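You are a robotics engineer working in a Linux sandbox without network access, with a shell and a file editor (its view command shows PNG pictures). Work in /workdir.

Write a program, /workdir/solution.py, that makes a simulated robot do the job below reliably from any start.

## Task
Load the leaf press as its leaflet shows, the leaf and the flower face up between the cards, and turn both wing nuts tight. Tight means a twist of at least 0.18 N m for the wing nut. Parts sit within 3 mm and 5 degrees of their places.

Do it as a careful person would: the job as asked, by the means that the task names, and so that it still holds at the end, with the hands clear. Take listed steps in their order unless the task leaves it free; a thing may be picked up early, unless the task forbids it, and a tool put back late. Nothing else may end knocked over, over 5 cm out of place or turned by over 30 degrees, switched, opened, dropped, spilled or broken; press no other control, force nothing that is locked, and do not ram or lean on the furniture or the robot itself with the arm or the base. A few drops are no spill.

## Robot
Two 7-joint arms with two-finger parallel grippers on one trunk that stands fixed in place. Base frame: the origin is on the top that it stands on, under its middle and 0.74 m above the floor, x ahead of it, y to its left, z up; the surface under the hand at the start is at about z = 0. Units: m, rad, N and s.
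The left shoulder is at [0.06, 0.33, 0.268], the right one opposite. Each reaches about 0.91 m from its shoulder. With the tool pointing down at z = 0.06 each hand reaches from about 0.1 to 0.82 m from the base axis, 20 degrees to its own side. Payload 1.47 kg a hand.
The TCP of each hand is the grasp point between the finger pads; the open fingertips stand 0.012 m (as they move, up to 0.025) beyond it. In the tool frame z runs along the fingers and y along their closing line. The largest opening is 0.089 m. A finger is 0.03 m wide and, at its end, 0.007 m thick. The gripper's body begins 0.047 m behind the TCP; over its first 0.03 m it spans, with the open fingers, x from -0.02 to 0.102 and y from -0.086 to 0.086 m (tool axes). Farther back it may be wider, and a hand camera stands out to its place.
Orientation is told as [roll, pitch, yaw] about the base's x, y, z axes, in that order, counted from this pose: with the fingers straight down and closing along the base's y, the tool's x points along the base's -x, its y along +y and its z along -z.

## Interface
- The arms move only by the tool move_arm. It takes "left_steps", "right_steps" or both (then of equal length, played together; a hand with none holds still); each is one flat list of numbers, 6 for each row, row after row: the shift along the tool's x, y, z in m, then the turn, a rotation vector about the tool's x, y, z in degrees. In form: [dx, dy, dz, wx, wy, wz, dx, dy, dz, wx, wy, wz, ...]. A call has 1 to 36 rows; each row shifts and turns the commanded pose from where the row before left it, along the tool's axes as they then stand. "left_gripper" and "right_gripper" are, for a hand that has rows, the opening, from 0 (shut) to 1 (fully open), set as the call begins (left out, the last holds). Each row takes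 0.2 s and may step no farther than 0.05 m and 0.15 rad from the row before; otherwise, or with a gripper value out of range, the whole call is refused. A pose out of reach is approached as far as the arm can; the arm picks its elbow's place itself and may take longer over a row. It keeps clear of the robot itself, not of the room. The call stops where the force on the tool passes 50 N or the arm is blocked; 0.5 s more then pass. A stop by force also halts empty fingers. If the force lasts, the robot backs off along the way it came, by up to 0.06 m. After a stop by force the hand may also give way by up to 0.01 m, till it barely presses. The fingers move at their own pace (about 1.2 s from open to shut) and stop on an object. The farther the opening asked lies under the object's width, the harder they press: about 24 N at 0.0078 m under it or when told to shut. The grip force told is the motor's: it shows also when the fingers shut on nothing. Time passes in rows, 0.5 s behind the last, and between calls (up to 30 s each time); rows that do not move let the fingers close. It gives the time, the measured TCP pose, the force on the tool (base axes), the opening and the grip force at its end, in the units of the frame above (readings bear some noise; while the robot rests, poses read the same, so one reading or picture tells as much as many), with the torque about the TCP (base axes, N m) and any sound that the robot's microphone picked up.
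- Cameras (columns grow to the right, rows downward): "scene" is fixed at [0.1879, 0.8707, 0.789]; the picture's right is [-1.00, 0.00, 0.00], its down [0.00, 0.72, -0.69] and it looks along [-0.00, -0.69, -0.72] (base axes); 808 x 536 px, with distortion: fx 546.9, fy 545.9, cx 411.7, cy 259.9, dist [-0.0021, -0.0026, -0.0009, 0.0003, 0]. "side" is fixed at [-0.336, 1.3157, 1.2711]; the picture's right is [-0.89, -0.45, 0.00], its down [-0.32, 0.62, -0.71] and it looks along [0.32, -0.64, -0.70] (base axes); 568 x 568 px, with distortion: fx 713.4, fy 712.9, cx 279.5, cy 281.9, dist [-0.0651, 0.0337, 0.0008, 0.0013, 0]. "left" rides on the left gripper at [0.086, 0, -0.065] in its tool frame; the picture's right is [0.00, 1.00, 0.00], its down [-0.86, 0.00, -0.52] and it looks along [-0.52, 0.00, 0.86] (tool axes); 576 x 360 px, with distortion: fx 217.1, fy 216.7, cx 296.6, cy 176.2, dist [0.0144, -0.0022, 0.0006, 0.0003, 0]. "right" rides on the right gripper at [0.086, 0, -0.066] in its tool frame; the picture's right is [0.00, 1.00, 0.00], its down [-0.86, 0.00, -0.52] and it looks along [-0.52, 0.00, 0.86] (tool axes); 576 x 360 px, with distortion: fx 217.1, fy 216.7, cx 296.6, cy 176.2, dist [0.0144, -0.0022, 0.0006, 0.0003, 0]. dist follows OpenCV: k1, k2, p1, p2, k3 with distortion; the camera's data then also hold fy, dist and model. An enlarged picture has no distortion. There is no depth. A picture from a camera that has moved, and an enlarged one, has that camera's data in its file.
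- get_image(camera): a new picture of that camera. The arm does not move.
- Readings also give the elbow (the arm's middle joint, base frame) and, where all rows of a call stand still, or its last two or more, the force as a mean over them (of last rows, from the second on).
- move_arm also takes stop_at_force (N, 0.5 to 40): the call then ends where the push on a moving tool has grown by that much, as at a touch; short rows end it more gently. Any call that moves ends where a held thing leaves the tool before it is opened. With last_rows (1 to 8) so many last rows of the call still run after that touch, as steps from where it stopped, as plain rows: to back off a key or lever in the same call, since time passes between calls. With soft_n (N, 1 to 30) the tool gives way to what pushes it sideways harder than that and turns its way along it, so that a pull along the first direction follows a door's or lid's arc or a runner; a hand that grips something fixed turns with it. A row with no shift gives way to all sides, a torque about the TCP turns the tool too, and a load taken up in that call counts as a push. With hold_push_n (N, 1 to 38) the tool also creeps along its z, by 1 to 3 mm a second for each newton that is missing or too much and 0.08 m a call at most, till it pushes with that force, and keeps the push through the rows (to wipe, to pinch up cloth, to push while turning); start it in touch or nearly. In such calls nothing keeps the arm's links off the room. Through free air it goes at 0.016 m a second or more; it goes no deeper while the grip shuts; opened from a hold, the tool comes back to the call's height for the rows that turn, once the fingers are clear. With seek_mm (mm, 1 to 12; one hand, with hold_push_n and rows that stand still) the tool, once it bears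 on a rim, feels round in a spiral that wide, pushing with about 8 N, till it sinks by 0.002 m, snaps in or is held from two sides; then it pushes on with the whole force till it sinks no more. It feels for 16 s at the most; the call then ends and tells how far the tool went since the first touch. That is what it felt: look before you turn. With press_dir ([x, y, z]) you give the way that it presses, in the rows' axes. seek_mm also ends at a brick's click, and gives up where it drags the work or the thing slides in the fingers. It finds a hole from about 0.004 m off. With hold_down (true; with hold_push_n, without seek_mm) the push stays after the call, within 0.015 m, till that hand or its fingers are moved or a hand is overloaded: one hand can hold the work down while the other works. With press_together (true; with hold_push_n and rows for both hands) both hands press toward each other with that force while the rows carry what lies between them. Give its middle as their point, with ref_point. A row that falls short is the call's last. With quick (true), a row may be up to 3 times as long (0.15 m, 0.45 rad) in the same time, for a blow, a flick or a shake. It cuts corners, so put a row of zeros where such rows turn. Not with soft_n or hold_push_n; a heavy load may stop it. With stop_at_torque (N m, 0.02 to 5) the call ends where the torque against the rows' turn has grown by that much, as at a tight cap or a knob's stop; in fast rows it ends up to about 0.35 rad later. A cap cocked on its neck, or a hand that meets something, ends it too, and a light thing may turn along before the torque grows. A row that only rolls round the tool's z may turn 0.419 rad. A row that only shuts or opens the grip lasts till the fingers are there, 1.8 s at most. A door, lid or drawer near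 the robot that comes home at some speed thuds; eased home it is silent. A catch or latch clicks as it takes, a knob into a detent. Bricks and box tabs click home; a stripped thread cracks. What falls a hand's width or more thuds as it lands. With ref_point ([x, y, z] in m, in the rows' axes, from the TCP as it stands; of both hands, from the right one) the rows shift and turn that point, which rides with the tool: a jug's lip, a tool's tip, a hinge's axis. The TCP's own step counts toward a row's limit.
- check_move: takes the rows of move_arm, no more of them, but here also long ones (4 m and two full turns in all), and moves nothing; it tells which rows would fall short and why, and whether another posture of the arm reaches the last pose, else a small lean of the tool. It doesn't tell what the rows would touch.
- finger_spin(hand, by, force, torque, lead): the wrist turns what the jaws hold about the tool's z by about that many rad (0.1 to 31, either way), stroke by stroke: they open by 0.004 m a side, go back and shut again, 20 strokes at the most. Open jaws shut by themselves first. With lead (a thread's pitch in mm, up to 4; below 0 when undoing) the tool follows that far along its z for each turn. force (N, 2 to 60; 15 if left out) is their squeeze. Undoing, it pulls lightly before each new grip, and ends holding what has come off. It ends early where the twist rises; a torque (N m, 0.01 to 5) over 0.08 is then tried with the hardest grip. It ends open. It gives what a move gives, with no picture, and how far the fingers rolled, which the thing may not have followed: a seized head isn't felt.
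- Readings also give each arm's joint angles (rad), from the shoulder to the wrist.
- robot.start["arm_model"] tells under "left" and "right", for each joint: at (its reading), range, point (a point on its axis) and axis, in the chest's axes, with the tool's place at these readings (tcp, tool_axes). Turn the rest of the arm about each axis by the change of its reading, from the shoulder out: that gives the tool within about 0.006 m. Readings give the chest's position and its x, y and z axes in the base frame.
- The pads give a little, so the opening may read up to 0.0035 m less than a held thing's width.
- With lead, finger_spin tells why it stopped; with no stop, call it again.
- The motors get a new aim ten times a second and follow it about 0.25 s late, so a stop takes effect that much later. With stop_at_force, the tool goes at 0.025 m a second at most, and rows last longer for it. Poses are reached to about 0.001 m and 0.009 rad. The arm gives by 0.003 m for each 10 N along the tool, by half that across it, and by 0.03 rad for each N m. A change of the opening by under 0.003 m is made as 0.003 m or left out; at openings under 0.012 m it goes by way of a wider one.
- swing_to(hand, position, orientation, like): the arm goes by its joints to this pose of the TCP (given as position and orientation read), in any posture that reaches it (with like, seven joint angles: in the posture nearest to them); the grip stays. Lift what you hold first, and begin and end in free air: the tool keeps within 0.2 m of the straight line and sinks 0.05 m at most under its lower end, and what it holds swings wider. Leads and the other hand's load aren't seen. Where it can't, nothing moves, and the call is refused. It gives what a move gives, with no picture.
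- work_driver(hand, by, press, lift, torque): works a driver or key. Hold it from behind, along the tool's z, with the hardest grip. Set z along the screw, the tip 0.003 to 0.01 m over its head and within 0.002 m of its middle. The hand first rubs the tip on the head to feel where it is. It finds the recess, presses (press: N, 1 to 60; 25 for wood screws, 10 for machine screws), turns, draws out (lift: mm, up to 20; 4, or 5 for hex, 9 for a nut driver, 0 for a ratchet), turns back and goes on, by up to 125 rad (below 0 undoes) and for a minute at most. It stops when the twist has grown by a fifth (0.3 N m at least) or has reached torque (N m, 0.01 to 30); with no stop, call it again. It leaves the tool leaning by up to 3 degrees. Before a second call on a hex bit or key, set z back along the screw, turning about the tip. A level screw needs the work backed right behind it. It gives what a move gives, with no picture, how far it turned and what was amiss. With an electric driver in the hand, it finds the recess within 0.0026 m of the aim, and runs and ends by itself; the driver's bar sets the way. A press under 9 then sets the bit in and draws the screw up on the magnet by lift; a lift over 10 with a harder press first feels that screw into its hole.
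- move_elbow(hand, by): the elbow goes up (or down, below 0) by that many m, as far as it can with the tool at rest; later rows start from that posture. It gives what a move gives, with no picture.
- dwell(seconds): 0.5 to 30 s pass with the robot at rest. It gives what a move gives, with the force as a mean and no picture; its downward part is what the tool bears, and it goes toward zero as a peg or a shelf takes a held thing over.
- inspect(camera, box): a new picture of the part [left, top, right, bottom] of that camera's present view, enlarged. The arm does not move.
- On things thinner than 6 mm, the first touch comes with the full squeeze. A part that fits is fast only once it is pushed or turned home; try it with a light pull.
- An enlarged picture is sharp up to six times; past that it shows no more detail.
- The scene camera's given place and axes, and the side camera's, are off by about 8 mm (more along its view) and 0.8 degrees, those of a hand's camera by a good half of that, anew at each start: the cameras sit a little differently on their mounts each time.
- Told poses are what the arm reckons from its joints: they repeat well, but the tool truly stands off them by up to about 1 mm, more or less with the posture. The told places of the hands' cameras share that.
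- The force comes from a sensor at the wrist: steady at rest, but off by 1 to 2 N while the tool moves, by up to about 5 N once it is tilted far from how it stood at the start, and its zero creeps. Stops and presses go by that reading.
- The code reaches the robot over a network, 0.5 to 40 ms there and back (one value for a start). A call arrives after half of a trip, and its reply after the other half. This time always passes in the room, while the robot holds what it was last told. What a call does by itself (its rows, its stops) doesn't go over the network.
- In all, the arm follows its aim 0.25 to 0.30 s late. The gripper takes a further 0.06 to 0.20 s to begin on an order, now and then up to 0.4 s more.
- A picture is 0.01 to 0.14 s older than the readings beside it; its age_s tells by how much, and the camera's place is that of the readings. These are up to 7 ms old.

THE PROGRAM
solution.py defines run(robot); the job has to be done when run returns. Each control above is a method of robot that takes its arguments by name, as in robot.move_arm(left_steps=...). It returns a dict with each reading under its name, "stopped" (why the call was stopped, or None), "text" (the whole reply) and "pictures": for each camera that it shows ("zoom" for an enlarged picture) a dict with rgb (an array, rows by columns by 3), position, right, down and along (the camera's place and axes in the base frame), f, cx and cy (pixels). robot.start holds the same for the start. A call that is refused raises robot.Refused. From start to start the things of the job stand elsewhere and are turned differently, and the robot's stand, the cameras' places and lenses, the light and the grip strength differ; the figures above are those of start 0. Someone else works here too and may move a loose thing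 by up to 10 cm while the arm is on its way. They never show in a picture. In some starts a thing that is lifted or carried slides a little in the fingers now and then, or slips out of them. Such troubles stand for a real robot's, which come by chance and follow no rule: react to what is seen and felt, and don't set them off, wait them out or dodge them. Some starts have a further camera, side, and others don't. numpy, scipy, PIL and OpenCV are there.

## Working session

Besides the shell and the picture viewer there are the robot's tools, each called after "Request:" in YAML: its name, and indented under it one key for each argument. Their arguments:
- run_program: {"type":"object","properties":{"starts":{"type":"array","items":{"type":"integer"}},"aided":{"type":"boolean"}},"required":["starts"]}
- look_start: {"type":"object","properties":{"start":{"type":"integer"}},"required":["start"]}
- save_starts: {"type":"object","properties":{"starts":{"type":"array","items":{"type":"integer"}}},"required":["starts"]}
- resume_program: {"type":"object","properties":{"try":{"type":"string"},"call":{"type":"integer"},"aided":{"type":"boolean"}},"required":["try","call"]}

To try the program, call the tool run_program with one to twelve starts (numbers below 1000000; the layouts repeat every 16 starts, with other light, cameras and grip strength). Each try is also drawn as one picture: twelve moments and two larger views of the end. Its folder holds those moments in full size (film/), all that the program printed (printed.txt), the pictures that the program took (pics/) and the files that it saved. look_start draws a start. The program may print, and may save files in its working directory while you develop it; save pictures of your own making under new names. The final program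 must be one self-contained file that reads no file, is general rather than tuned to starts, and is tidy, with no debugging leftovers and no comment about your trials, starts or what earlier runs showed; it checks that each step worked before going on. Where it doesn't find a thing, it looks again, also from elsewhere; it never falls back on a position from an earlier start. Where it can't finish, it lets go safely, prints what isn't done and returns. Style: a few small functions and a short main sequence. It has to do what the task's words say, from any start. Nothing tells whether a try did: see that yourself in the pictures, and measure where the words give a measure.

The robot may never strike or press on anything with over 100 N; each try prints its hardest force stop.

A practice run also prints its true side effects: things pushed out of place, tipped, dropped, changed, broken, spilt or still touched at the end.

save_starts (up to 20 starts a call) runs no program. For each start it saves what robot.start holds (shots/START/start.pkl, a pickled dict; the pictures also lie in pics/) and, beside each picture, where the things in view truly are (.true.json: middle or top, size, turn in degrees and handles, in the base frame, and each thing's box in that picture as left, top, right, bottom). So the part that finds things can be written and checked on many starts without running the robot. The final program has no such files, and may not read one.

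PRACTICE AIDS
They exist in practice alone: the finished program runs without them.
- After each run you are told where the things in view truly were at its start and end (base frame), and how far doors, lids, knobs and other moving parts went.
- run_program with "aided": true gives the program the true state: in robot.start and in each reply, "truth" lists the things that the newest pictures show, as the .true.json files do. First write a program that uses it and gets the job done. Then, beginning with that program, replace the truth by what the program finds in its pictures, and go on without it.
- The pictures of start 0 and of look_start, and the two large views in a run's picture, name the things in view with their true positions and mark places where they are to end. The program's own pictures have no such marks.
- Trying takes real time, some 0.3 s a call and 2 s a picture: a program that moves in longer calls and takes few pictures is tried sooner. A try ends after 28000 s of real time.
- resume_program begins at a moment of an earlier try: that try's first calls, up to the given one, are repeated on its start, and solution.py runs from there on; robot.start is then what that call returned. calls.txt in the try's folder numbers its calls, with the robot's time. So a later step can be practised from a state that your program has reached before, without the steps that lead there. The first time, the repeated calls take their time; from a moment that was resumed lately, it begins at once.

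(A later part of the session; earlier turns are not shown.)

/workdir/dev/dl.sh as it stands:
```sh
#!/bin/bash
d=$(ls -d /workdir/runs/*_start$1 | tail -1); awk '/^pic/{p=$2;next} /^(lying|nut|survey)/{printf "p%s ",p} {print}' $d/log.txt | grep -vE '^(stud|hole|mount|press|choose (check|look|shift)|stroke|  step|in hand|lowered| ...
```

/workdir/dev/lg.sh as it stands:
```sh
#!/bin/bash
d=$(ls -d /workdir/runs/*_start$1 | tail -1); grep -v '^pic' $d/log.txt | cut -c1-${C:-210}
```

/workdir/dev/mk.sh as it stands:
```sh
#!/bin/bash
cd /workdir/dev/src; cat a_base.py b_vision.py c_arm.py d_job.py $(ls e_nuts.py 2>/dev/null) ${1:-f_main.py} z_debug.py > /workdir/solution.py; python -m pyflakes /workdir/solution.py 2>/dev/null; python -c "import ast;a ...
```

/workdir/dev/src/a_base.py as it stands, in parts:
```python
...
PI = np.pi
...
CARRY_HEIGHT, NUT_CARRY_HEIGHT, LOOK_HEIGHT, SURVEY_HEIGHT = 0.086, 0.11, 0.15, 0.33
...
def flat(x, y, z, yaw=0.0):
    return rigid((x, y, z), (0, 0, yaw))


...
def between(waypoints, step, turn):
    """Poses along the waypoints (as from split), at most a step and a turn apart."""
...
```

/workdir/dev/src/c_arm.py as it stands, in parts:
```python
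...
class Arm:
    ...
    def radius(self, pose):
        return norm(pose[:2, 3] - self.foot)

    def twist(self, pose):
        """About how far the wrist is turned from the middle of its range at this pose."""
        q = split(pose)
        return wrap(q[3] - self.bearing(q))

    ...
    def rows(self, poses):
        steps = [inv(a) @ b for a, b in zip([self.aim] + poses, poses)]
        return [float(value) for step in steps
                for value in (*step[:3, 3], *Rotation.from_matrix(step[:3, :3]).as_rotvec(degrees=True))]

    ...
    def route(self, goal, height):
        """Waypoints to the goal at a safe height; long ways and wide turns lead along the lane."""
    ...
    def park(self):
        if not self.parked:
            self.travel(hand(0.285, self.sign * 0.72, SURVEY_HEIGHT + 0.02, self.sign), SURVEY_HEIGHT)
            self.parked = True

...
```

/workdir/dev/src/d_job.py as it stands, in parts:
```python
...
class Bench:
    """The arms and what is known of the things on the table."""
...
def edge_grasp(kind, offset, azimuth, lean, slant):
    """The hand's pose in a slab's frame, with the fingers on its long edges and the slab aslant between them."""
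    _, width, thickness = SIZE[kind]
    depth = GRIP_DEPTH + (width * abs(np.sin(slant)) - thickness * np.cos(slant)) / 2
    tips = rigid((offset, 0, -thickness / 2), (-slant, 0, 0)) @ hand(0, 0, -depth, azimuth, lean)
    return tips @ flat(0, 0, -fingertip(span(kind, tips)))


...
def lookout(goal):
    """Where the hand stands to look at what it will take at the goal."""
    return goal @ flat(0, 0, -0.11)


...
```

Request:
run_program:
  starts: [72,73,76,77]
  aided: true

```text
start 72: the program ran to its end; ended at 1918 s after 1183 calls; force stops 0; side effects: none; picture: runs/040_start72/film.png
truly, at the start (base frame, m): press base middle [0.202, -0.046, 0.027], turned 47.0 degrees; corrugated card middle [0.294, 0.209, 0.016], turned 1.0 degrees; leaf blotter middle [0.296, -0.36, 0.016], turned -2.0 degrees; corrugated card middle [0.292, 0.295, 0.016], turned 1.0 degrees; flower blotter middle [0.295, 0.123, 0.016], turned 1.0 degrees; corrugated card middle [0.299, -0.274, 0.016], turned -2.0 degrees; top board middle [0.448, 0.473, 0.006], turned -179.0 degrees; wing nut middle [0.337, -0.096, 0.007], turned -25.0 degrees; wing nut middle [0.423, -0.118, 0.007], turned 31.0 degrees; leaf press leaflet middle [0.567, 0.026, 0.133], turned -93.0 degrees; long slatted rest middle [0.293, 0.252, 0.007], turned -89.0 degrees; short slatted rest middle [0.297, -0.317, 0.007], turned -92.0 degrees; root brew flagon middle [0.377, -0.475, 0.068], turned -90.0 degrees; airlock bell middle [0.252, -0.425, 0.016], turned -90.0 degrees; yellow bung middle [0.262, -0.495, 0.014], turned -90.0 degrees
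truly, at the end (base frame, m): press base middle [0.201, -0.045, 0.027], turned 48.0 degrees; corrugated card middle [0.201, -0.044, 0.032], turned -132.0 degrees; leaf blotter middle [0.201, -0.045, 0.021], turned 47.0 degrees; corrugated card middle [0.202, -0.045, 0.025], turned -133.0 degrees; flower blotter middle [0.201, -0.046, 0.028], turned 47.0 degrees; corrugated card middle [0.202, -0.045, 0.018], turned 47.0 degrees; top board middle [0.202, -0.045, 0.04], turned 47.0 degrees; wing nut middle [0.337, -0.096, 0.007], turned -25.0 degrees; wing nut middle [0.423, -0.118, 0.007], turned 31.0 degrees; short slatted rest middle [0.297, -0.318, 0.007], turned -92.0 degrees; red airlock middle [0.417, -0.652, 0.051], turned -90.0 degrees; long slatted rest middle [0.293, 0.252, 0.007], turned -89.0 degrees; airlock block middle [0.417, -0.69, 0.017], turned -90.0 degrees; leaf press leaflet middle [0.567, 0.026, 0.133], turned -93.0 degrees; root brew flagon middle [0.377, -0.475, 0.068], turned -90.0 degrees; airlock bell middle [0.252, -0.425, 0.016], turned -90.0 degrees

start 73: the program ran to its end; ended at 2247 s after 1348 calls; force stops 0; side effects: none; picture: runs/040_start73/film.png
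truly, at the start (base frame, m): press base middle [0.226, 0.147, 0.027], turned -13.0 degrees; corrugated card middle [0.252, 0.381, 0.016], turned 8.0 degrees; leaf blotter middle [0.222, -0.082, 0.016], turned 30.0 degrees; corrugated card middle [0.241, 0.466, 0.016], turned 8.0 degrees; flower blotter middle [0.263, 0.295, 0.016], turned 8.0 degrees; corrugated card middle [0.18, -0.007, 0.016], turned 30.0 degrees; top board middle [0.181, 0.546, 0.02], turned -150.0 degrees; wing nut middle [0.428, 0.167, 0.007], turned -141.0 degrees; wing nut middle [0.405, 0.07, 0.009], turned -81.0 degrees; leaf press leaflet middle [0.602, 0.13, 0.133], turned -81.0 degrees; long slatted rest middle [0.247, 0.423, 0.007], turned -82.0 degrees; short slatted rest middle [0.201, -0.044, 0.007], turned -60.0 degrees; root brew flagon middle [0.377, -0.275, 0.068], turned -90.0 degrees; airlock bell middle [0.252, -0.225, 0.016], turned -90.0 degrees
truly, at the end (base frame, m): press base middle [0.226, 0.146, 0.027], turned -13.0 degrees; corrugated card middle [0.226, 0.146, 0.032], turned -13.0 degrees; leaf blotter middle [0.227, 0.146, 0.021], turned -13.0 degrees; corrugated card middle [0.226, 0.145, 0.025], turned -13.0 degrees; flower blotter middle [0.226, 0.145, 0.028], turned -13.0 degrees; corrugated card middle [0.226, 0.146, 0.018], turned -13.0 degrees; top board middle [0.226, 0.146, 0.04], turned 167.0 degrees; wing nut middle [0.428, 0.167, 0.007], turned -141.0 degrees; wing nut middle [0.405, 0.07, 0.009], turned -81.0 degrees; short slatted rest middle [0.201, -0.045, 0.007], turned -60.0 degrees; long slatted rest middle [0.247, 0.423, 0.007], turned -82.0 degrees; flower brew flagon middle [0.377, -0.705, 0.068], turned -90.0 degrees; leaf press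 leaflet middle [0.602, 0.13, 0.133], turned -81.0 degrees; airlock bell middle [0.252, -0.225, 0.016], turned -90.0 degrees; red airlock middle [0.417, -0.452, 0.051], turned -90.0 degrees; airlock block middle [0.417, -0.49, 0.017], turned -90.0 degrees

start 76: the program ran to its end; ended at 4377 s after 6172 calls; force stops 0; side effects: none; picture: runs/040_start76/film.png
truly, at the start (base frame, m): press base middle [0.095, -0.178, 0.027], turned 148.0 degrees; corrugated card middle [0.3, 0.05, 0.016], turned -2.0 degrees; leaf blotter middle [0.229, -0.472, 0.016], turned -14.0 degrees; corrugated card middle [0.303, 0.136, 0.016], turned -2.0 degrees; flower blotter middle [0.296, -0.036, 0.016], turned -2.0 degrees; corrugated card middle [0.251, -0.388, 0.016], turned -14.0 degrees; top board middle [0.197, 0.27, 0.006], turned 60.0 degrees; wing nut middle [0.374, -0.173, 0.007], turned 145.0 degrees; wing nut middle [0.354, -0.297, 0.007], turned -96.0 degrees; leaf press leaflet middle [0.546, -0.193, 0.133], turned -85.0 degrees; root brew flagon middle [0.327, -0.625, 0.068], turned -90.0 degrees; long slatted rest middle [0.302, 0.093, 0.007], turned -92.0 degrees; short slatted rest middle [0.24, -0.43, 0.007], turned -104.0 degrees; airlock bell middle [0.202, -0.575, 0.016], turned -90.0 degrees; yellow airlock cap middle [0.367, -0.71, 0.006], turned -90.0 degrees; yellow bung middle [0.212, -0.645, 0.014], turned -90.0 degrees
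truly, at the end (base frame, m): press base middle [0.192, -0.141, 0.027], turned 166.0 degrees; corrugated card middle [0.191, -0.141, 0.032], turned -14.0 degrees; leaf blotter middle [0.192, -0.142, 0.021], turned -14.0 degrees; corrugated card middle [0.191, -0.142, 0.025], turned -14.0 degrees; flower blotter middle [0.192, -0.141, 0.028], turned -14.0 degrees; corrugated card middle [0.192, -0.143, 0.018], turned -14.0 degrees; top board middle [0.197, 0.27, 0.006], turned 60.0 degrees; wing nut middle [0.374, -0.173, 0.007], turned 145.0 degrees; wing nut middle [0.354, -0.297, 0.007], turned -96.0 degrees; red airlock middle [0.367, -0.802, 0.051], turned -90.0 degrees; root brew flagon middle [0.327, -0.625, 0.068], turned -90.0 degrees; mesh screen middle [0.307, 0.547, 0.06], turned 0.0 degrees; yellow bung middle [0.212, -0.645, 0.014], turned -90.0 degrees; yellow airlock cap middle [0.367, -0.71, 0.006], turned -90.0 degrees; mesh screen middle [0.307, 0.511, 0.06], turned 0.0 degrees; airlock block middle [0.367, -0.84, 0.017], turned -90.0 degrees
making room: the left arm stopped short: stopped in row 16 (left hand): the held thing left the tool; t
Not done: L6 and all after it.

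start 77: the program ran to its end; ended at 2032 s after 1256 calls; force stops 0; side effects: none; picture: runs/040_start77/film.png
truly, at the start (base frame, m): press base middle [0.191, -0.161, 0.027], turned -179.0 degrees; corrugated card middle [0.207, 0.047, 0.016], turned -18.0 degrees; leaf blotter middle [0.275, -0.369, 0.016], turned -2.0 degrees; corrugated card middle [0.234, 0.128, 0.016], turned -18.0 degrees; flower blotter middle [0.179, -0.035, 0.016], turned -18.0 degrees; corrugated card middle [0.279, -0.283, 0.016], turned -2.0 degrees; top board middle [0.335, 0.348, 0.006], turned 169.0 degrees; wing nut middle [0.403, -0.029, 0.007], turned -169.0 degrees; wing nut middle [0.333, -0.17, 0.007], turned -40.0 degrees; short slatted rest middle [0.277, -0.326, 0.007], turned -92.0 degrees; leaf press leaflet middle [0.578, -0.136, 0.133], turned -85.0 degrees; long slatted rest middle [0.22, 0.088, 0.007], turned -108.0 degrees; root brew flagon middle [0.377, -0.575, 0.068], turned -90.0 degrees; airlock bell middle [0.252, -0.525, 0.016], turned -90.0 degrees; yellow bung middle [0.262, -0.595, 0.014], turned -90.0 degrees
truly, at the end (base frame, m): press base middle [0.169, -0.155, 0.027], turned 166.0 degrees; corrugated card middle [0.168, -0.155, 0.032], turned 166.0 degrees; leaf blotter middle [0.168, -0.156, 0.021], turned -14.0 degrees; corrugated card middle [0.168, -0.155, 0.018], turned -14.0 degrees; flower blotter middle [0.168, -0.156, 0.028], turned -14.0 degrees; corrugated card middle [0.168, -0.156, 0.025], turned -14.0 degrees; top board middle [0.169, -0.155, 0.04], turned 166.0 degrees; wing nut middle [0.403, -0.029, 0.007], turned -169.0 degrees; wing nut middle [0.332, -0.167, 0.007], turned -47.0 degrees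; short slatted rest middle [0.277, -0.326, 0.007], turned -92.0 degrees; long slatted rest middle [0.223, 0.11, 0.007], turned -106.0 degrees; mesh screen middle [0.357, 0.669, 0.06], turned 0.0 degrees; mesh screen middle [0.357, 0.633, 0.06], turned 0.0 degrees; mesh screen middle [0.357, 0.597, 0.06], turned 0.0 degrees; mesh screen middle [0.357, 0.561, 0.06], turned 0.0 degrees; screen stand middle [0.357, 0.615, 0.018], turned -90.0 degrees
```

```bash
cd /workdir/dev; ./dl.sh 76 | head -120
```

```text
p17 survey
DONE finding the parts 126.8 159.4
room [[0.074 [ 0.192 -0.142] -0.243] [0.074 [ 0.182 -0.142] -0.103] [0.075 [ 0.182 -0.142] -0.243]]
grasp -0.015 7.017e-15
p19 lying base 0.957 [ 0.095 -0.178 0.015] -32.14 [-0.177 0.458] err(0 -0 -39) tilt 0
took 0.072 0.072 16.9 0 0.006 [0.7 -0.6 -0.3]
MISHAP making room the left arm : the held thing left the tool
p25 survey
DONE making room 260.2 284.5
choose take layer 1 right 0.010 [ 0.25 -0.39 0.032 -0.261 -0. 0. ]
p29 lying card 0.959 [ 0.251 -0.389 0.018] 166.2 [-0.170 0.459] err(0 -1 1) tilt 0
took 0.056 0.056 16.4 0 0.004 [-0.2 0.3 0.9]
MISHAP L1 test drop
p35 survey
p39 lying card 0.772 [ 0.228 -0.132 0.037] 170.9 [ 0.754 44.732] err(0 1 -2) tilt 47
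choose take layer 1 right 0.063 [ 0.317 -0.145 0.040 -0.156 -0.360 0.013]
grasp -0.09 -24.06
p41 lying card 0.848 [ 0.227 -0.132 0.040] 171.4 [ 0.179 47.478] err(-0 -0 1) tilt 47
MISHAP L1 the right arm : the held thing left the tool
p47 survey
p49 lying card 0.722 [ 0.228 -0.136 0.039] 174.2 [-0.110 49.13 ] err(1 -0 1) tilt 49
choose take layer 1 left 0.064 [ 0.318 -0.144 0.044 -0.101 -0.437 -0.002 ]
grasp -0.09 -24.06
p51 lying card 0.817 [ 0.228 -0.137 0.040] 174.2 [-0.240 49.204] err(-0 -1 1) tilt 49
took 0.051 0.052 18.3 0 0.004 [-0.6 0.9 0.9]
MISHAP L1 the right arm : the held thing left the tool
p57 survey
p59 lying card 0.928 [ 0.234 -0.280 0.004 ] 159.1 [ 0.032 -0.255] err(0 -0 0) tilt 180
choose take layer 1 right 0.008 [ 0.234 -0.280 0.019 -0.364 0.004 0.000]
p63 lying card 1 [ 0.234 -0.280 0.004] 159.1 [0.201 0.072] err(1 -0 0) tilt 180
took 0.056 0.056 16.3 0.004 0.004 [1 0.5 3.9]
check card 0.955 0.582 [0.167 0.272 1.199]
DONE L1 759.1 747.6
choose take layer 2 right 0.008 [ 0.23 -0.474 0.032 -0.261 -0. 0. ]
p70 lying leaf 0.995 [ 0.229 -0.472 0.017] -13.83 [ 0.083 -0.287] err(1 -0 0) tilt 0
took 0.056 0.056 17 0 0.004 [-0.4 0.1 0.8]
MISHAP L2 test drop
p76 survey
check card 0.875 0.561 [ 0.148 0.195 -1.817]
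p80 lying leaf 0.950 [ 0.274 -0.397 0.018] -10.15 [ 0.102 -0.426] err(1 -1 1) tilt 0
choose take layer 2 right 0.011 [ 0.260 -0.394 0.033 -0.177 -0.007 -0.001]
grasp -0.015 7.017e-15
p82 lying leaf 1 [ 0.274 -0.397 0.017] -10.14 [-0.214 -0.216 ] err(1 -0 0) tilt 0
took 0.056 0.056 16.7 0 0.004 [-0.4 0.2 0.6]
choose take layer 2 right 0.009 [ 0.23 -0.475 0.032 2.879 -0. -0. ]
p86 lying leaf 0.986 [ 0.229 -0.475 0.017 ] -14.88 [ 0.223 -0.158] err(0 -0 -0) tilt 0
took 0.056 0.056 16.6 0 0.004 [-0.5 0.3 0.5]
check leaf 1 -1.223 [-0.031 0.419 0.873]
DONE L2 1037 1025
choose take layer 3 left 0.011 [ 0.302 0.135 0.032 -0.052 -0. 0. ]
p93 lying card 0.995 [0.303 0.135 0.017] 177.7 [ 0.059 -0.078] 
took 0.056 0.056 16.3 0 0.004 [0.5 0.1 -0.2]
MISHAP L3 test drop
p99 survey
check leaf 0.982 -1.277 [-0.092 0.181 -2.009 ]
p103 lying card 0.982 [ 0.289 -0.056 0.021] 170.2 [-0.291 0.118] 
choose take layer 3 right 0.008 [ 0.289 -0.056 0.036 -0.170 -0.002 -0.005]
p107 lying card 0.982 [ 0.289 -0.056 0.021] 170.3 [-0.079 0.153] 
took 0.056 0.056 16.2 0.004 0.004 [-1.5 -0.5 4.8]
MISHAP L3 the right arm : the held thing left the tool
p113 survey
p115 lying card 0.977 [ 0.287 -0.057 0.020] 173.9 [0.010 0.020] 
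choose take layer 3 left 0.006 [ 0.287 -0.057 0.035 -0.106 -0.000 0.000]
p119 lying card 0.982 [ 0.287 -0.057 0.021 ] 173.9 [-0.199 -0.074] 
took 0.056 0.056 17.4 0.004 0.004 [0.1 -0.2 2.8]
check card 0.982 0.313 [0.278 0.207 0.816]
DONE L3 1335 1274
MISHAP L4 no flower was seen where it can be taken
p128 survey
choose take layer 4 right 0.008 [ 0.295 -0.040 0.032 -0.052 -0. 0. ]
p132 lying flower 0.897 [ 0.295 -0.039 0.017] -1.67 [-0.137 -0.223] err(0 0 0) tilt 0
took 0.056 0.056 16.1 0 0.004 [-0.4 0 1.2]
MISHAP L4 test drop
p138 survey
check card 0.794 0.475 [ 0.155 0.023 -0.710]
p142 lying flower 0.950 [ 0.261 -0.103 0.016] -14.18 [ -0.261 -29.040] err(0 -0 -0) tilt 29
choose take layer 4 right 0.089 [ 0.252 -0.139 0.051 -0.247 -0. 0. ]
pushed 0.000 0 [0.006 0.027 0. ]
p144 lying flower 0.973 [ 0.261 -0.103 0.015] -13.52 [ 0.199 -26.454] err(0 0 0) tilt 26
choose take layer 4 right 0.141 [ 0.379 -0.131 0.028 -0.236 -0. -0. ]
pushed -0.003 0 [-0.035 0.008 0. ]
p146 lying flower 0.991 [ 0.233 -0.095 0.014] -14.31 [ 0.125 -24.612] err(-0 -1 0) tilt 24
choose take layer 4 left 0.141 [ 0.115 -0.066 0.026 -0.249 -0. -0. ]
pushed -0.002 0 [ 0.034 -0.008 0. ]
p148 lying flower 0.977 [ 0.262 -0.103 0.012] -14.26 [ 0.271 -21.012] err(-0 0 0) tilt 20
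choose take layer 4 left 0.141 [ 0.145 -0.073 0.025 -0.248 -0. -0. ]
pushed -0.000 0 [ 0.034 -0.008 0. ]
p150 lying flower 0.986 [ 0.293 -0.110 0.012] -14.22 [ 0.228 -20.815] err(0 -0 0) tilt 20
choose take layer 4 left 0.086 [ 0.332 -0.160 0.035 -0.248 -0. -0. ]
pushed -0.004 0 [0.006 0.027 0. ]
p152 lying flower 0.973 [ 0.295 -0.090 0.012 ] -3.025 [ -0.155 -18.528] err(-0 -0 -0) tilt 19
choose take layer 4 right 0.050 [ 0.384 -0.095 0.018 -0.052 -0. 0.002]
grasp 0.09 -18.53
p154 lying flower 0.964 [ 0.294 -0.091 0.012] -2.465 [ -0.314 -18.599] err(-1 -1 -0) tilt 19
took 0.054 0.054 16.5 0.006 0.004 [-0.9 -0.3 3.9]
choose take layer 4 left 0.010 [ 0.295 -0.038 0.032 -0.052 -0. 0. ]
p158 lying flower 1 [ 0.296 -0.039 0.017] -2.659 [ 0.151 -0.021 ] err(-0 -0 -0) tilt 0
took 0.056 0.056 16.6 0 0.004 [-0.2 0 0.1]
check flower 0.991 -2.293 [0.589 0.501 0.780]
DONE L4 1805 1751
choose take layer 5 left 0.005 [ 0.3 0.050 0.032 -0.052 -0. 0. ]
p165 lying card 1 [0.300 0.057 0.018] 177 [-0.192 0.421] err(0 0 0) tilt 0
took 0.056 0.056 16.2 0 0.004 [-0.1 0.2 0.2]
MISHAP L5 test drop
p171 survey
check unknown 0.696 -1.609 [ 0.459 -0.184 -1.395]
p175 lying card 0.901 [ 0.254 -0.112 0.021 ] 166.4 [ 0.244 37.481] err(-0 -1 -1) tilt 40
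choose take layer 5 right 0.136 [ 0.245 -0.146 0.054 -0.236 -0. 0. ]
pushed 0.000 0 [0.006 0.027 0. ]
p177 lying card 0.946 [ 0.257 -0.100 0.012] 166.4 [ 0.047 20.222] err(0 1 -0) tilt 20
choose take layer 5 right 0.141 [ 0.374 -0.129 0.025 -0.237 -0. 0. ]
pushed -0.000 0 [-0.035 0.008 0. ]
p179 lying card 0.928 [ 0.228 -0.088 0.013] 165.8 [-0.534 18.669] err(-0 -0 2) tilt 18
choose take layer 5 left 0.141 [ 0.346 -0.118 0.026 -0.248 -0. -0. ]
pushed -0.002 0 [-0.034 0.008 0. ]
p181 lying card 0.982 [ 0.199 -0.081 0.011] 165.9 [ 0.242 18.129] err(-1 0 -0) tilt 18
choose take layer 5 left 0.078 [ 0.317 -0.110 0.025 -0.245 -0. 0. ]
pushed -0.000 0 [-0.059 0.014 0. ]
p183 lying card 0.986 [ 0.146 -0.067 0.012] 166 [ 0.284 17.822] err(-0 -0 0) tilt 18
choose take layer 5 left 0.039 [ 0.073 -0.049 0.019 -0.244 -0.011 0.005 ]
```

View /workdir/runs/040_start76/film.png

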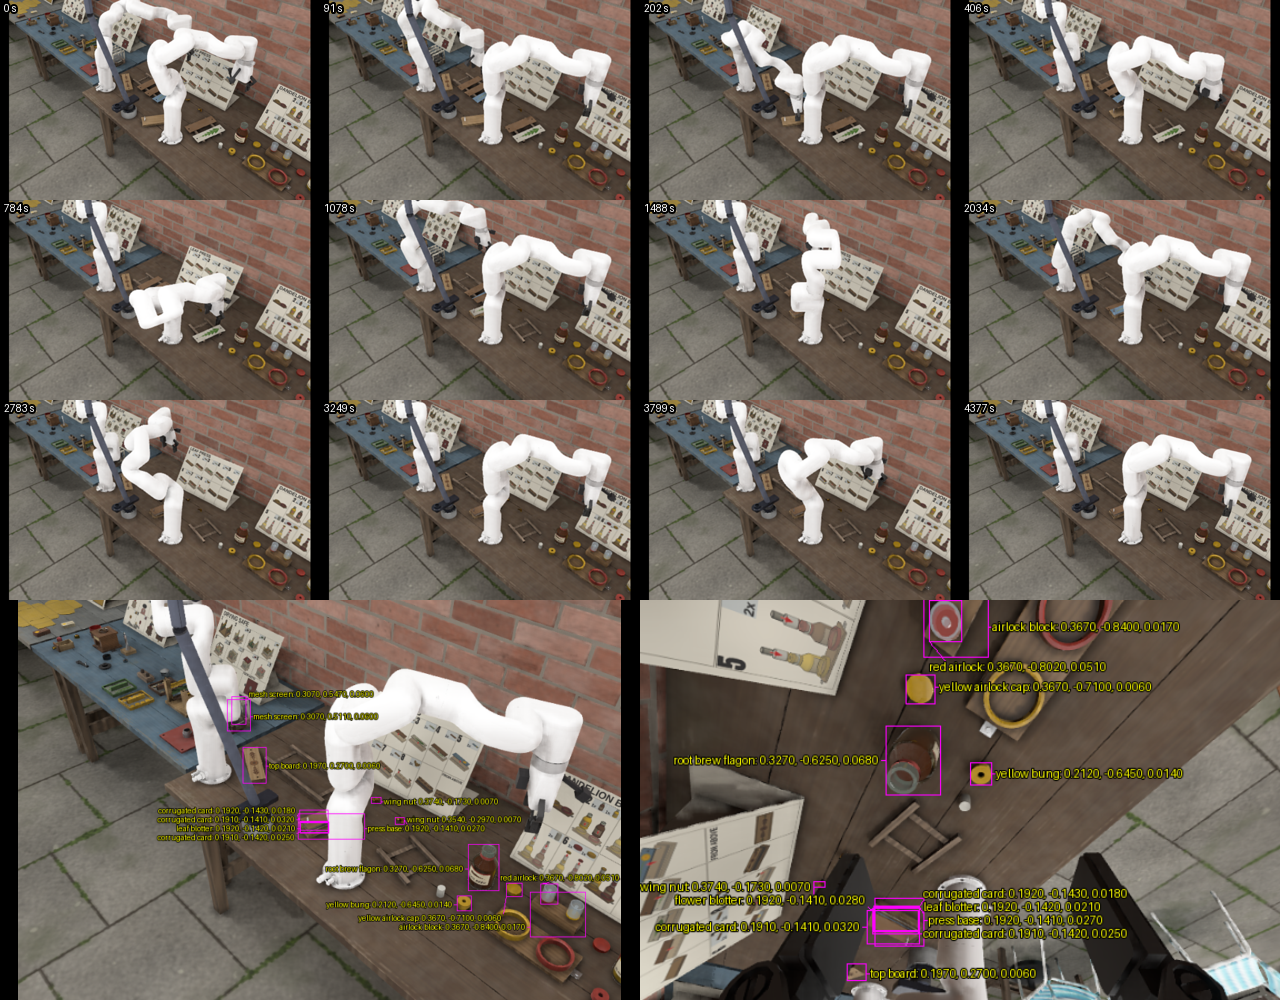

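```bash
cd /workdir/dev; ./dl.sh 76 | sed -n '120,175p'; ./lg.sh 76 | grep survey | cut -c1-200 | sed -n '1,3p;12,18p'
```

```text
choose take layer 5 left 0.039 [ 0.073 -0.049 0.019 -0.244 -0.011 0.005 ]
grasp 0.09 -17.19
p185 lying card 0.992 [ 0.146 -0.067 0.012] 166 [ 0.508 18.137] err(1 -0 1) tilt 18
took 0.048 0.054 0.1 0 0.004 [0 0.1 0]
MISHAP L5 the fingers did not close on the part
p191 survey
p193 lying card 0.991 [ 0.146 -0.065 0.011] 165.3 [ 0.309 17.128] err(-1 -0 -1) tilt 17
choose take layer 5 right 0.041 [ 0.073 -0.047 0.019 -0.256 -0. 0.005]
grasp 0.075 -17.13
p195 lying card 1 [ 0.146 -0.064 0.012] 165.3 [ 0.227 17.256] err(-0 1 -1) tilt 17
took 0.054 0.054 17.4 0.004 0.004 [-0.4 -1.5 5.3]
choose take layer 5 right 0.006 [ 0.295 -0.038 0.033 -0.052 -0. -0. ]
p199 lying card 0.928 [ 0.295 -0.040 0.018] 176.1 [0.130 0.499] err(0 -0 0) tilt 0
took 0.056 0.056 16.8 0 0.004 [-0.7 -0.6 2.3]
check card 0.955 0.281 [-0.363 0.069 0.540]
DONE L5 2276 2265
p204 lying board 1 [0.197 0.269 0.011] -119.9 [-0.005 0.524] err(0 -0 -0) tilt 0
choose take layer 6 left 0.025 [ 0.214 0.300 0.026 1.048 -0.009 0.259]
MISHAP L6 no hand reaches to shift the board
p210 survey
p212 lying board 1 [0.196 0.269 0.012] 60.19 [-0.242 -0.117] err(-0 -0 1) tilt 0
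choose take layer 6 left 0.025 [ 0.214 0.300 0.026 1.050 -0.002 0.264]
MISHAP L6 no hand reaches to shift the board
p218 survey
p220 lying board 0.982 [0.196 0.270 0.012] -119.9 [-0.082 0.894] err(0 0 0) tilt 0
choose take layer 6 left 0.026 [ 0.214 0.301 0.026 -2.094 0.015 -0.258]
MISHAP L6 no hand reaches to shift the board
p226 survey
p228 lying board 1 [0.196 0.270 0.012] -119.9 [ 0.091 -0.210] err(-0 0 0) tilt 0
choose take layer 6 left 0.027 [ 0.241 0.348 0.027 -2.092 -0.003 -0.001]
MISHAP L6 no hand reaches to shift the board
p234 survey
p236 lying board 1 [0.196 0.269 0.012] 60.01 [ 0.411 -0.259] err(-0 -0 1) tilt 0
choose take layer 6 left 0.028 [ 0.209 0.291 0.025 1.046 -0.004 0.442]
MISHAP L6 no hand reaches to shift the board
p242 survey
p244 lying board 1 [0.197 0.27 0.012] -119.9 [-0.010 0.411] err(0 -0 0) tilt 0
choose take layer 6 left 0.028 [ 0.229 0.326 0.026 1.047 -0.007 0.259]
MISHAP L6 no hand reaches to shift the board
p250 survey
p252 lying board 0.950 [0.197 0.27 0.012] -119.9 [-0.157 0.591 ] err(0 -0 1) tilt 0
choose take layer 6 left 0.029 [ 0.214 0.300 0.026 1.048 -0.010 0.257]
MISHAP L6 no hand reaches to shift the board
p258 survey
p260 lying board 1 [0.196 0.269 0.012 ] 60.12 [ 0.070 -0.190] err(-0 -0 0) tilt 0
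choose take layer 6 left 0.030 [ 0.214 0.300 0.026 -2.092 0.003 -0.258]
MISHAP L6 no hand reaches to shift the board
p266 survey
p268 lying board 1 [0.196 0.270 0.012] -119.8 [0.264 0.092] err(-0 0 1) tilt 0
choose take layer 6 left 0.028 [ 0.229 0.327 0.026 1.050 -0.001 0.264]
MISHAP L6 no hand reaches to shift the board
p274 survey
p276 lying board 1 [0.197 0.269 0.012] -119.8 [0.179 0.107] err(-0 -0 0) tilt 0
choose take layer 6 left 0.029 [ 0.214 0.300 0.026 1.050 -0.001 0.263]
MISHAP L6 no hand reaches to shift the board
p282 survey
survey card 0.91(250,-389,165) card 0.91(302,135,176) card 0.90(300,49,176) leaf 0.95(230,-475,-15) flower 0.94(295,-38,-3) board 0.96(200,270,59) nut 0.00(373,-175,0) nut 0.00(352,-299,0) base 0.00(9
survey card 0.93(250,-389,165) card 0.91(302,134,176) card 0.90(300,49,176) leaf 0.96(230,-474,-15) flower 0.94(297,-37,-3) board 0.81(200,272,-120) nut 0.00(372,-174,0) nut 0.00(354,-300,0) base 0.00
survey card 0.91(300,49,176) card 0.91(302,134,176) card 0.73(225,-134,167) leaf 0.95(230,-474,-15) flower 0.94(297,-35,-3) board 0.96(200,269,-120) nut 0.00(373,-173,0) nut 0.00(352,-299,0) base 0.00
survey card 0.83(150,-67,165) board 0.96(200,269,-120) nut 0.00(373,-174,0) nut 0.00(352,-297,0) base 0.00(192,-145,-12)
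survey board 0.96(200,270,59) nut 0.00(373,-175,0) nut 0.00(354,-297,0) base 0.00(192,-144,-12)
survey board 0.83(200,272,-120) nut 0.00(372,-173,0) nut 0.00(354,-299,0) base 0.00(192,-144,-12)
survey board 0.96(200,270,-120) nut 0.00(373,-173,0) nut 0.00(352,-299,0) base 0.00(190,-142,-12)
survey board 0.96(200,270,59) nut 0.00(370,-174,0) nut 0.00(354,-298,0) base 0.00(192,-144,-12)
survey board 0.83(200,272,-120) nut 0.00(372,-174,0) nut 0.00(354,-300,0) base 0.00(190,-145,-12)
survey board 0.96(200,270,-120) nut 0.00(373,-174,0) nut 0.00(352,-298,0) base 0.00(190,-143,-12)
```

```bash
cd /workdir/dev; for s in 72 73 77; do echo == $s; ./dl.sh $s | grep -E 'MISHAP|DONE|pushed|drawn' | cut -c1-90| tr '\n' ';' ; echo; done; cat off.py
```

```text
== 72
DONE finding the parts 132.1 164.2;DONE making room 132.1 164.2;MISHAP L1 test drop;pushed -1.041e-17 0 [ 0.020 -0.019 0. ];pushed -0.000 0 [0.041 0.044 0. ];DONE L1 503.4 490.5;MISHAP L2 test drop;DONE L2 600.3 700.4;MISHAP L3 test drop;MISHAP L3 the right arm : the held thing left the tool;DONE L3 910.7 1006;MISHAP L4 no flower was seen where it can be taken;MISHAP L4 test drop;MISHAP L4 the right arm : the held thing left the tool;DONE L4 1283 1413;MISHAP L5 test drop;DONE L5 1670 1543;MISHAP L6 test drop;DONE L6 1918 1905;
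== 73
DONE finding the parts 124.4 158.9;DONE making room 124.4 158.9;MISHAP L1 test drop;MISHAP L1 the card does not lie in the press;DONE L1 591.3 452.1;MISHAP L2 test drop;DONE L2 648.5 794.9;MISHAP L3 test drop;DONE L3 1046 936;MISHAP L4 test drop;DONE L4 1269 1170;MISHAP L5 test drop;DONE L5 1496 1391;MISHAP L6 test drop;MISHAP L6 no board was seen where it can be taken;MISHAP L6 the left arm : the held thing left the tool;MISHAP L6 the fingers did not close on the part;MISHAP L6 the board is not where it was;pushed -0.000 0 [0.006 0.027 0. ];DONE L6 2247 2103;
== 77
DONE finding the parts 133.8 160.3;DONE making room 133.8 205.4;MISHAP L1 test drop;pushed -0.001 0 [ 0.060 -0.007 0. ];DONE L1 392.9 498.1;MISHAP L2 test drop;pushed -0.000 0 [0.007 0.026 0. ];pushed -1.041e-17 0 [0.007 0.026 0. ];pushed -0.000 0 [ 0.034 -0.009 0. ];DONE L2 793.7 858;MISHAP L3 test drop;MISHAP L3 the card does not go over the studs;DONE L3 1251 1182;MISHAP L4 test drop;pushed -0.004 0 [0.008 0.026 0. ];DONE L4 1457 1517;MISHAP L5 test drop;pushed -0.004 0 [0.009 0.026 0. ];DONE L5 1610 1784;MISHAP L6 test drop;DONE L6 1890 2032;
import sys,glob,pickle,types,numpy as np,cv2
sys.path.insert(0,'/workdir/dev')
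src=''.join(open(f'/workdir/dev/src/{n}.py').read() for n in ('a_base','b_vision','c_arm','d_job'))
try: src+=open('/workdir/dev/src/e_nuts.py').read()
except FileNotFoundError: pass
np.set_printoptions(precision=4,suppress=True,linewidth=200)
def fmt(a):
    if isinstance(a,(float,np.floating)): return '%.4g'%a
    if isinstance(a,(list,tuple)): return '['+' '.join(fmt(x) for x in a)+']'
    return str(a)
QUIET=[False]
def log(*a):
    if not QUIET[0]: print(' '.join(fmt(x) for x in a))
exec(compile(src,'src','exec'))
from dat import grid
def rundir(r): 
    return sorted(glob.glob(f'/workdir/runs/*_start{r}' if isinstance(r,int) else f'/workdir/runs/{r}*'))[-1]
def mkview(d,mount=None):
    v=View.__new__(View); v.rgb=d['rgb'].astype(np.float32); v.focal=d['f']; v.centre=np.array(d['c']); v.tool=d['tool']
    v.arm=types.SimpleNamespace(mount=d['mount'] if mount is None else mount,side=d['side']); v.truth=d.get('truth',[]); return v
z=open('/workdir/dev/src/z_debug.py').read(); exec(z[z.index('def VERSUS'):z.index('def keep')])
import functools
def V0(r,i,mount=None):
    return mkview(pickle.load(open(f'{rundir(r)}/v{i:03d}.pkl','rb')),mount)
@functools.lru_cache(None)
def tone_of(r,side):
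    return table_tone([V0(r,i+3*(side=='right')) for i in range(3)])
def V(r,i,mount=None):
    v=V0(r,i,mount); d=pickle.load(open(f'{rundir(r)}/v{i:03d}.pkl','rb'))
    v.arm.table_tone=d['tone'] if d.get('tone') is not None else tone_of(r,v.arm.side); return v
def pix(v,pts):
    s=apply(inv(v.camera),pts); return v.focal*s[...,:2]/s[...,2:]+v.centre
def draw(v,pose,size,im=None,col=(255,0,0)):
    im=v.rgb.astype(np.uint8).copy() if im is None else im
    p=pix(v,apply(pose,[(a*size[0]/2,b*size[1]/2,0) for a,b in((1,1),(1,-1),(-1,-1),(-1,1))]))
    cv2.polylines(im,[np.round(p*16).astype(np.int32)],True,col,1,cv2.LINE_AA,4); return im
MOUNTS=pickle.load(open('/workdir/dev/mounts.pkl','rb'))
def oldview(p,s,cal=True):
    m=inv(p['tool'])@camera_pose(p)
    return mkview(dict(rgb=p['rgb'],f=p['f'],c=(p['cx'],p['cy']),tool=p['tool'],mount=m@MOUNTS[s,p['side']] if cal else m,side=p['side']))
def truths(d):
    seen={}
    for k,l in d.items():
        for p in (sum(l,[]) if k=='cal' else l):
            for t in p['truth']: seen[t['name'],round(t['centre'][0],2),round(t['centre'][1],2)]=t
    return list(seen.values())
NAMES={'press base':'base','corrugated card':'card','leaf blotter':'leaf','flower blotter':'flower','top board':'board','wing nut':'nut'}
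if __name__=='__main__':
    r=sys.argv[1]; r=int(r) if r.isdigit() and (len(r)!=3 or r[0]!='0') else r
    ids=[]
    for a in sys.argv[3:]:
        lo,_,hi=a.partition('-'); ids+=range(int(lo),int(hi or lo)+1)
    cols=int(sys.argv[2]); grid([V(r,i).rgb for i in ids],cols,min(1500//cols,760),labels=ids)
```

```bash
cd /workdir/runs; ls -d *_start12 *_start28 *_start44 *_start60 2>/dev/null; for d in *_start12 *_start28; do grep -H -E 'choose.*(layer 6|board)' $d/log.txt | cut -c1-170; done; grep -n "check_move" 040_start76/calls.txt | sed -n '400,403p' | cut -c1-300; du -sh /workdir/runs; df -h /workdir | tail -1
```

```text
009_start12
010_start12
012_start28
013_start12
1596:1596 2306.8 s check_move
1597:1597 2306.9 s check_move
1598:1598 2306.9 s check_move
1599:1599 2306.9 s check_move
4.5G	/workdir/runs
/dev/vda        252G  6.0G   76G   8% /grep: 009_start12/log.txt: No such file or directory
grep: 010_start12/log.txt: No such file or directory
grep: 013_start12/log.txt: No such file or directory
grep: 012_start28/log.txt: No such file or directory
```

```bash
cd /workdir/dev; cat > src/m_t.py <<'E'


def run(robot):
    bench = Bench(robot)
    for arm in bench.arms: arm.park()
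    for arm in bench.arms: arm.lane_span=(-0.37,0.17)
    pose = flat(0.197,0.270,0.012,np.radians(60))
    for arm in bench.arms:
        for off,az,lean in ((0,0,0),(0,PI,0),(0,0,0.26),(0,PI,-0.26),(0,0,-0.26),(0,PI,0.26),(0.03,0,0),(-0.03,0,0),(0.06,0,0),(-0.06,0,0),(0.09,0,0),(-0.09,0,0)):
            g = pose @ edge_grasp('board',off,az,lean,0)
            out=[]
            for goal in (g,lookout(g)):
                poses = between(arm.route(goal, LOOK_HEIGHT), 0.15, 0.6)[-36:]
                try: t=robot.check_move(**{f"{arm.side}_steps": arm.rows(poses)})["text"]
                except robot.Refused as e: t='REF '+str(e)
                out.append('ok' if 'fall short' not in t else '%d '%len(poses)+t[:330].replace('\n',' '))
            print(arm.side,off,round(az,1),lean,round(arm.radius(g),3),round(arm.twist(g),2),out)
E
./mk.sh m_t.py
```

```text
(no output)
```

Request:
run_program:
  starts: [12]

```text
start 12: the program ran to its end; ended at 23 s after 55 calls; force stops 0; side effects: none; picture: runs/041_start12/film.png
truly, at the start (base frame, m): press base middle [0.095, -0.178, 0.027], turned 148.0 degrees; corrugated card middle [0.3, 0.05, 0.016], turned -2.0 degrees; leaf blotter middle [0.229, -0.472, 0.016], turned -14.0 degrees; corrugated card middle [0.303, 0.136, 0.016], turned -2.0 degrees; flower blotter middle [0.296, -0.036, 0.016], turned -2.0 degrees; corrugated card middle [0.251, -0.389, 0.016], turned -14.0 degrees; top board middle [0.197, 0.27, 0.006], turned 60.0 degrees; wing nut middle [0.374, -0.173, 0.007], turned 145.0 degrees; wing nut middle [0.354, -0.297, 0.007], turned -96.0 degrees; root brew flagon middle [0.327, -0.625, 0.068], turned -90.0 degrees; leaf press leaflet middle [0.546, -0.193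, 0.133], turned -85.0 degrees; short slatted rest middle [0.24, -0.43, 0.007], turned -104.0 degrees; yellow bung middle [0.212, -0.645, 0.014], turned -90.0 degrees; yellow airlock cap middle [0.367, -0.71, 0.006], turned -90.0 degrees; red airlock middle [0.367, -0.802, 0.051], turned -90.0 degrees; long slatted rest middle [0.302, 0.093, 0.007], turned -92.0 degrees
truly, at the end (base frame, m): press base middle [0.095, -0.178, 0.027], turned 148.0 degrees; corrugated card middle [0.3, 0.05, 0.016], turned -2.0 degrees; leaf blotter middle [0.229, -0.472, 0.016], turned -14.0 degrees; corrugated card middle [0.303, 0.136, 0.016], turned -2.0 degrees; flower blotter middle [0.296, -0.036, 0.016], turned -2.0 degrees; corrugated card middle [0.251, -0.389, 0.016], turned -14.0 degrees; top board middle [0.197, 0.27, 0.006], turned 60.0 degrees; wing nut middle [0.374, -0.173, 0.007], turned 145.0 degrees; wing nut middle [0.354, -0.297, 0.007], turned -96.0 degrees; red airlock middle [0.367, -0.802, 0.051], turned -90.0 degrees; root brew flagon middle [0.327, -0.625, 0.068], turned -90.0 degrees; mesh screen middle [0.307, 0.583, 0.06], turned 0.0 degrees; mesh screen middle [0.307, 0.547, 0.06], turned 0.0 degrees; yellow bung middle [0.212, -0.645, 0.014], turned -90.0 degrees; yellow airlock cap middle [0.367, -0.71, 0.006], turned -90.0 degrees; mesh screen middle [0.307, 0.511, 0.06], turned 0.0 degrees
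by 0.059 m and 0.0 rad; no clear posture reaches the last pose from here; it does with the tool turned by [0.14, 0.227, 0.0] rad about the base axes)', '10 right hand would fall short: row 9, 10 (row 9: the arm would meet the other arm; short by 0.059 m and 0.0 rad; no clear posture reaches the last pose from here; it does with the tool turned by [0.14, 0.227, 0.0] rad about the base axes)']
right -0.03 0 0 0.587 -0.31 ['10 right hand would fall short: row 9, 10 (row 9: the arm would meet the other arm; short by 0.056 m and 0.0 rad; no clear posture reaches the last pose from here; it does with the tool turned by [0.14, 0.227, 0.0] rad about the base axes)', '10 right hand would fall short: row 9, 10 (row 9: the arm would meet the other arm; short by 0.056 m and 0.0 rad; no clear posture reaches the last pose from here)']
right 0.06 0 0 0.673 -0.27 ['11 right hand would fall short: row 10 (row 10: the arm would meet the other arm; short by 0.004 m and 0.0 rad; no clear posture reaches the last pose from here; it does with the tool turned by [0.14, 0.227, 0.0] rad about the base axes)', '11 right hand would fall short: row 10, 11 (row 10: the arm would meet the other arm; short by 0.004 m and 0.0 rad; no clear posture reaches the last pose from here; it does with the tool turned by [0.14, 0.227, 0.0] rad about the base axes)']
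right -0.06 0 0 0.558 -0.33 ['10 right hand would fall short: row 9, 10 (row 9: the arm would meet the other arm; short by 0.044 m and 0.0 rad; no clear posture reaches the last pose from here; it does with the tool turned by [0.14, 0.227, 0.0] rad about the base axes)', '10 right hand would fall short: row 9, 10 (row 9: the arm would meet the other arm; short by 0.044 m and 0.0 rad; no clear posture reaches the last pose from here; it does with the tool turned by [0.506, 0.14, 0.0] rad about the base axes)']
right 0.09 0 0 0.702 -0.26 ['11 right hand would fall short: row 11 (row 11: the arm would meet the other arm; short by 0.069 m and 0.0 rad; another posture of the arm reaches the last pose)', 'ok']
right -0.09 0 0 0.53 -0.35 ['10 right hand would fall short: row 9, 10 (row 9: the arm would meet the other arm; short by 0.022 m and 0.0 rad; another posture of the arm reaches the last pose)', '10 right hand would fall short: row 9, 10 (row 9: the arm would meet the other arm; short by 0.022 m and 0.0 rad; no clear posture reaches the last pose from here; it does with the tool turned by [0.14, 0.227, 0.0] rad about the base axes)']
```

```bash
cd /workdir/runs/041_start12; sed -E 's/(left|right) hand would fall short: //g; s/about the base axes//g; s/no clear posture reaches the last pose from here/NOPOST/g; s/it does with the tool turned by/TURN/g' printed.txt | cut -c1-330
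```

```text
left 0 0 0 0.15 1.46 ["9 row 9 (row 9: the arm would meet the robot's body; short by 0.12 m and 0.0 rad; NOPOST; TURN [0.122, 0.227, 0.0] rad )", "9 row 9 (row 9: the arm would meet the robot's body; short by 0.011 m and 0.0 rad; NOPOST; TURN [0.122, 0.227, 0.0] rad )"]
left 0 3.1 0 0.15 -1.68 ["13 row 12, 13 (row 12: the arm would meet the robot's body; short by 0.003 m and 0.0 rad; NOPOST; TURN [-0.07, 0.244, 0.0] rad )", "13 row 12, 13 (row 12: the arm would meet the robot's body; short by 0.003 m and 0.0 rad; NOPOST; TURN [-0.07, 0.244, 0.0] rad )"]
left 0 0 0.26 0.149 1.5 ["9 row 8, 9 (row 8: the arm would meet the robot's body; short by 0.01 m and 0.0 rad; NOPOST; TURN [0.122, 0.227, 0.07] rad )", 'ok']
left 0 3.1 -0.26 0.149 -1.64 ["13 row 12, 13 (row 12: the arm would meet the robot's body; short by 0.003 m and 0.0 rad; NOPOST; TURN [0.122, 0.227, 0.07] rad )", 'ok']
left 0 0 -0.26 0.15 1.42 ["9 row 9 (row 9: the arm would meet the robot's body; short by 0.08 m and 0.0 rad; NOPOST; TURN [0.122, 0.227, -0.07] rad )", 'ok']
left 0 3.1 0.26 0.15 -1.72 ["13 row 13 (row 13: the arm would meet the robot's body; short by 0.079 m and 0.0 rad; NOPOST; TURN [-0.07, 0.244, -0.052] rad )", 'ok']
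left 0.03 0 0 0.156 1.27 ['9 row 9 (row 9: joint 2, 4 at its end (1 is at the shoulder); short by 0.048 m and 0.0 rad; NOPOST; TURN [0.122, 0.227, 0.0] rad )', 'ok']
left -0.03 0 0 0.149 1.66 ["9 row 8, 9 (row 8: the arm would meet the robot's body; short by 0.006 m and 0.0 rad; NOPOST; TURN [0.122, 0.227, 0.0] rad )", "9 row 8, 9 (row 8: the arm would meet the robot's body; short by 0.006 m and 0.0 rad; NOPOST; TURN [0.122, 0.227, 0.0] rad )"]
left 0.06 0 0 0.167 1.1 ['10 row 10 (row 10: joint 2, 4 at its end (1 is at the shoulder); short by 0.027 m and 0.0 rad; another posture of the arm reaches the last pose)', 'ok']
left -0.06 0 0 0.155 1.86 ['9 row 9 (row 9: joint 2, 4 at its end (1 is at the shoulder); short by 0.051 m and 0.0 rad; another posture of the arm reaches the last pose)', 'ok']
left 0.09 0 0 0.183 0.95 ["10 row 10 (row 10: the arm would meet the robot's body; short by 0.024 m and 0.0 rad; another posture of the arm reaches the last pose)", 'ok']
left -0.09 0 0 0.166 2.03 ["9 row 9 (row 9: the arm would meet the robot's body; short by 0.092 m and 0.0 rad; another posture of the arm reaches the last pose)", 'ok']
right 0 0 0 0.615 -0.3 ['10 row 9, 10 (row 9: the arm would meet the other arm; short by 0.06 m and 0.0 rad; NOPOST; TURN [0.14, 0.227, 0.0] rad )', '10 row 9, 10 (row 9: the arm would meet the other arm; short by 0.06 m and 0.0 rad; NOPOST)']
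right 0 3.1 0 0.615 2.84 ['15 row 14, 15 (row 14: the arm would meet the other arm; short by 0.06 m and 0.157 rad; NOPOST; TURN [0.14, 0.227, 0.0] rad )', '15 row 14, 15 (row 14: the arm would meet the other arm; short by 0.06 m and 0.157 rad; NOPOST)']
right 0 0 0.26 0.61 -0.3 ['10 row 9, 10 (row 9: the arm would meet the other arm; short by 0.055 m and 0.0 rad; NOPOST; TURN [0.122, 0.227, 0.07] rad )', '10 row 9, 10 (row 9: the arm would meet the other arm; short by 0.039 m and 0.0 rad; NOPOST; TURN [0.244, 0.07, 0.052] rad )']
right 0 3.1 -0.26 0.61 2.84 ['15 row 14, 15 (row 14: the arm would meet the other arm; short by 0.061 m and 0.157 rad; NOPOST; TURN [0.122, 0.227, 0.07] rad )', '15 row 14, 15 (row 14: the arm would meet the other arm; short by 0.053 m and 0.14 rad; NOPOST; TURN [0.244, 0.07, 0.052] rad )']
right 0 0 -0.26 0.621 -0.3 ['10 row 9, 10 (row 9: the arm would meet the other arm; short by 0.048 m and 0.0 rad; NOPOST; TURN [0.122, 0.227, -0.07] rad )', 'ok']
right 0 3.1 0.26 0.621 2.85 ['15 row 14, 15 (row 14: the arm would meet the other arm; short by 0.033 m and 0.087 rad; NOPOST; TURN [0.122, 0.227, -0.07] rad )', '16 row 15, 16 (row 15: the arm would meet the other arm; short by 0.006 m and 0.017 rad; NOPOST; TURN [0.244, 0.07, -0.052] rad )']
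right 0.03 0 0 0.644 -0.29 ['10 row 9, 10 (row 9: the arm would meet the other arm; short by 0.059 m and 0.0 rad; NOPOST; TURN [0.14, 0.227, 0.0] rad )', '10 row 9, 10 (row 9: the arm would meet the other arm; short by 0.059 m and 0.0 rad; NOPOST; TURN [0.14, 0.227, 0.0] rad )']
right -0.03 0 0 0.587 -0.31 ['10 row 9, 10 (row 9: the arm would meet the other arm; short by 0.056 m and 0.0 rad; NOPOST; TURN [0.14, 0.227, 0.0] rad )', '10 row 9, 10 (row 9: the arm would meet the other arm; short by 0.056 m and 0.0 rad; NOPOST)']
right 0.06 0 0 0.673 -0.27 ['11 row 10 (row 10: the arm would meet the other arm; short by 0.004 m and 0.0 rad; NOPOST; TURN [0.14, 0.227, 0.0] rad )', '11 row 10, 11 (row 10: the arm would meet the other arm; short by 0.004 m and 0.0 rad; NOPOST; TURN [0.14, 0.227, 0.0] rad )']
right -0.06 0 0 0.558 -0.33 ['10 row 9, 10 (row 9: the arm would meet the other arm; short by 0.044 m and 0.0 rad; NOPOST; TURN [0.14, 0.227, 0.0] rad )', '10 row 9, 10 (row 9: the arm would meet the other arm; short by 0.044 m and 0.0 rad; NOPOST; TURN [0.506, 0.14, 0.0] rad )']
right 0.09 0 0 0.702 -0.26 ['11 row 11 (row 11: the arm would meet the other arm; short by 0.069 m and 0.0 rad; another posture of the arm reaches the last pose)', 'ok']
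right -0.09 0 0 0.53 -0.35 ['10 row 9, 10 (row 9: the arm would meet the other arm; short by 0.022 m and 0.0 rad; another posture of the arm reaches the last pose)', '10 row 9, 10 (row 9: the arm would meet the other arm; short by 0.022 m and 0.0 rad; NOPOST; TURN [0.14, 0.227, 0.0] rad )']
```

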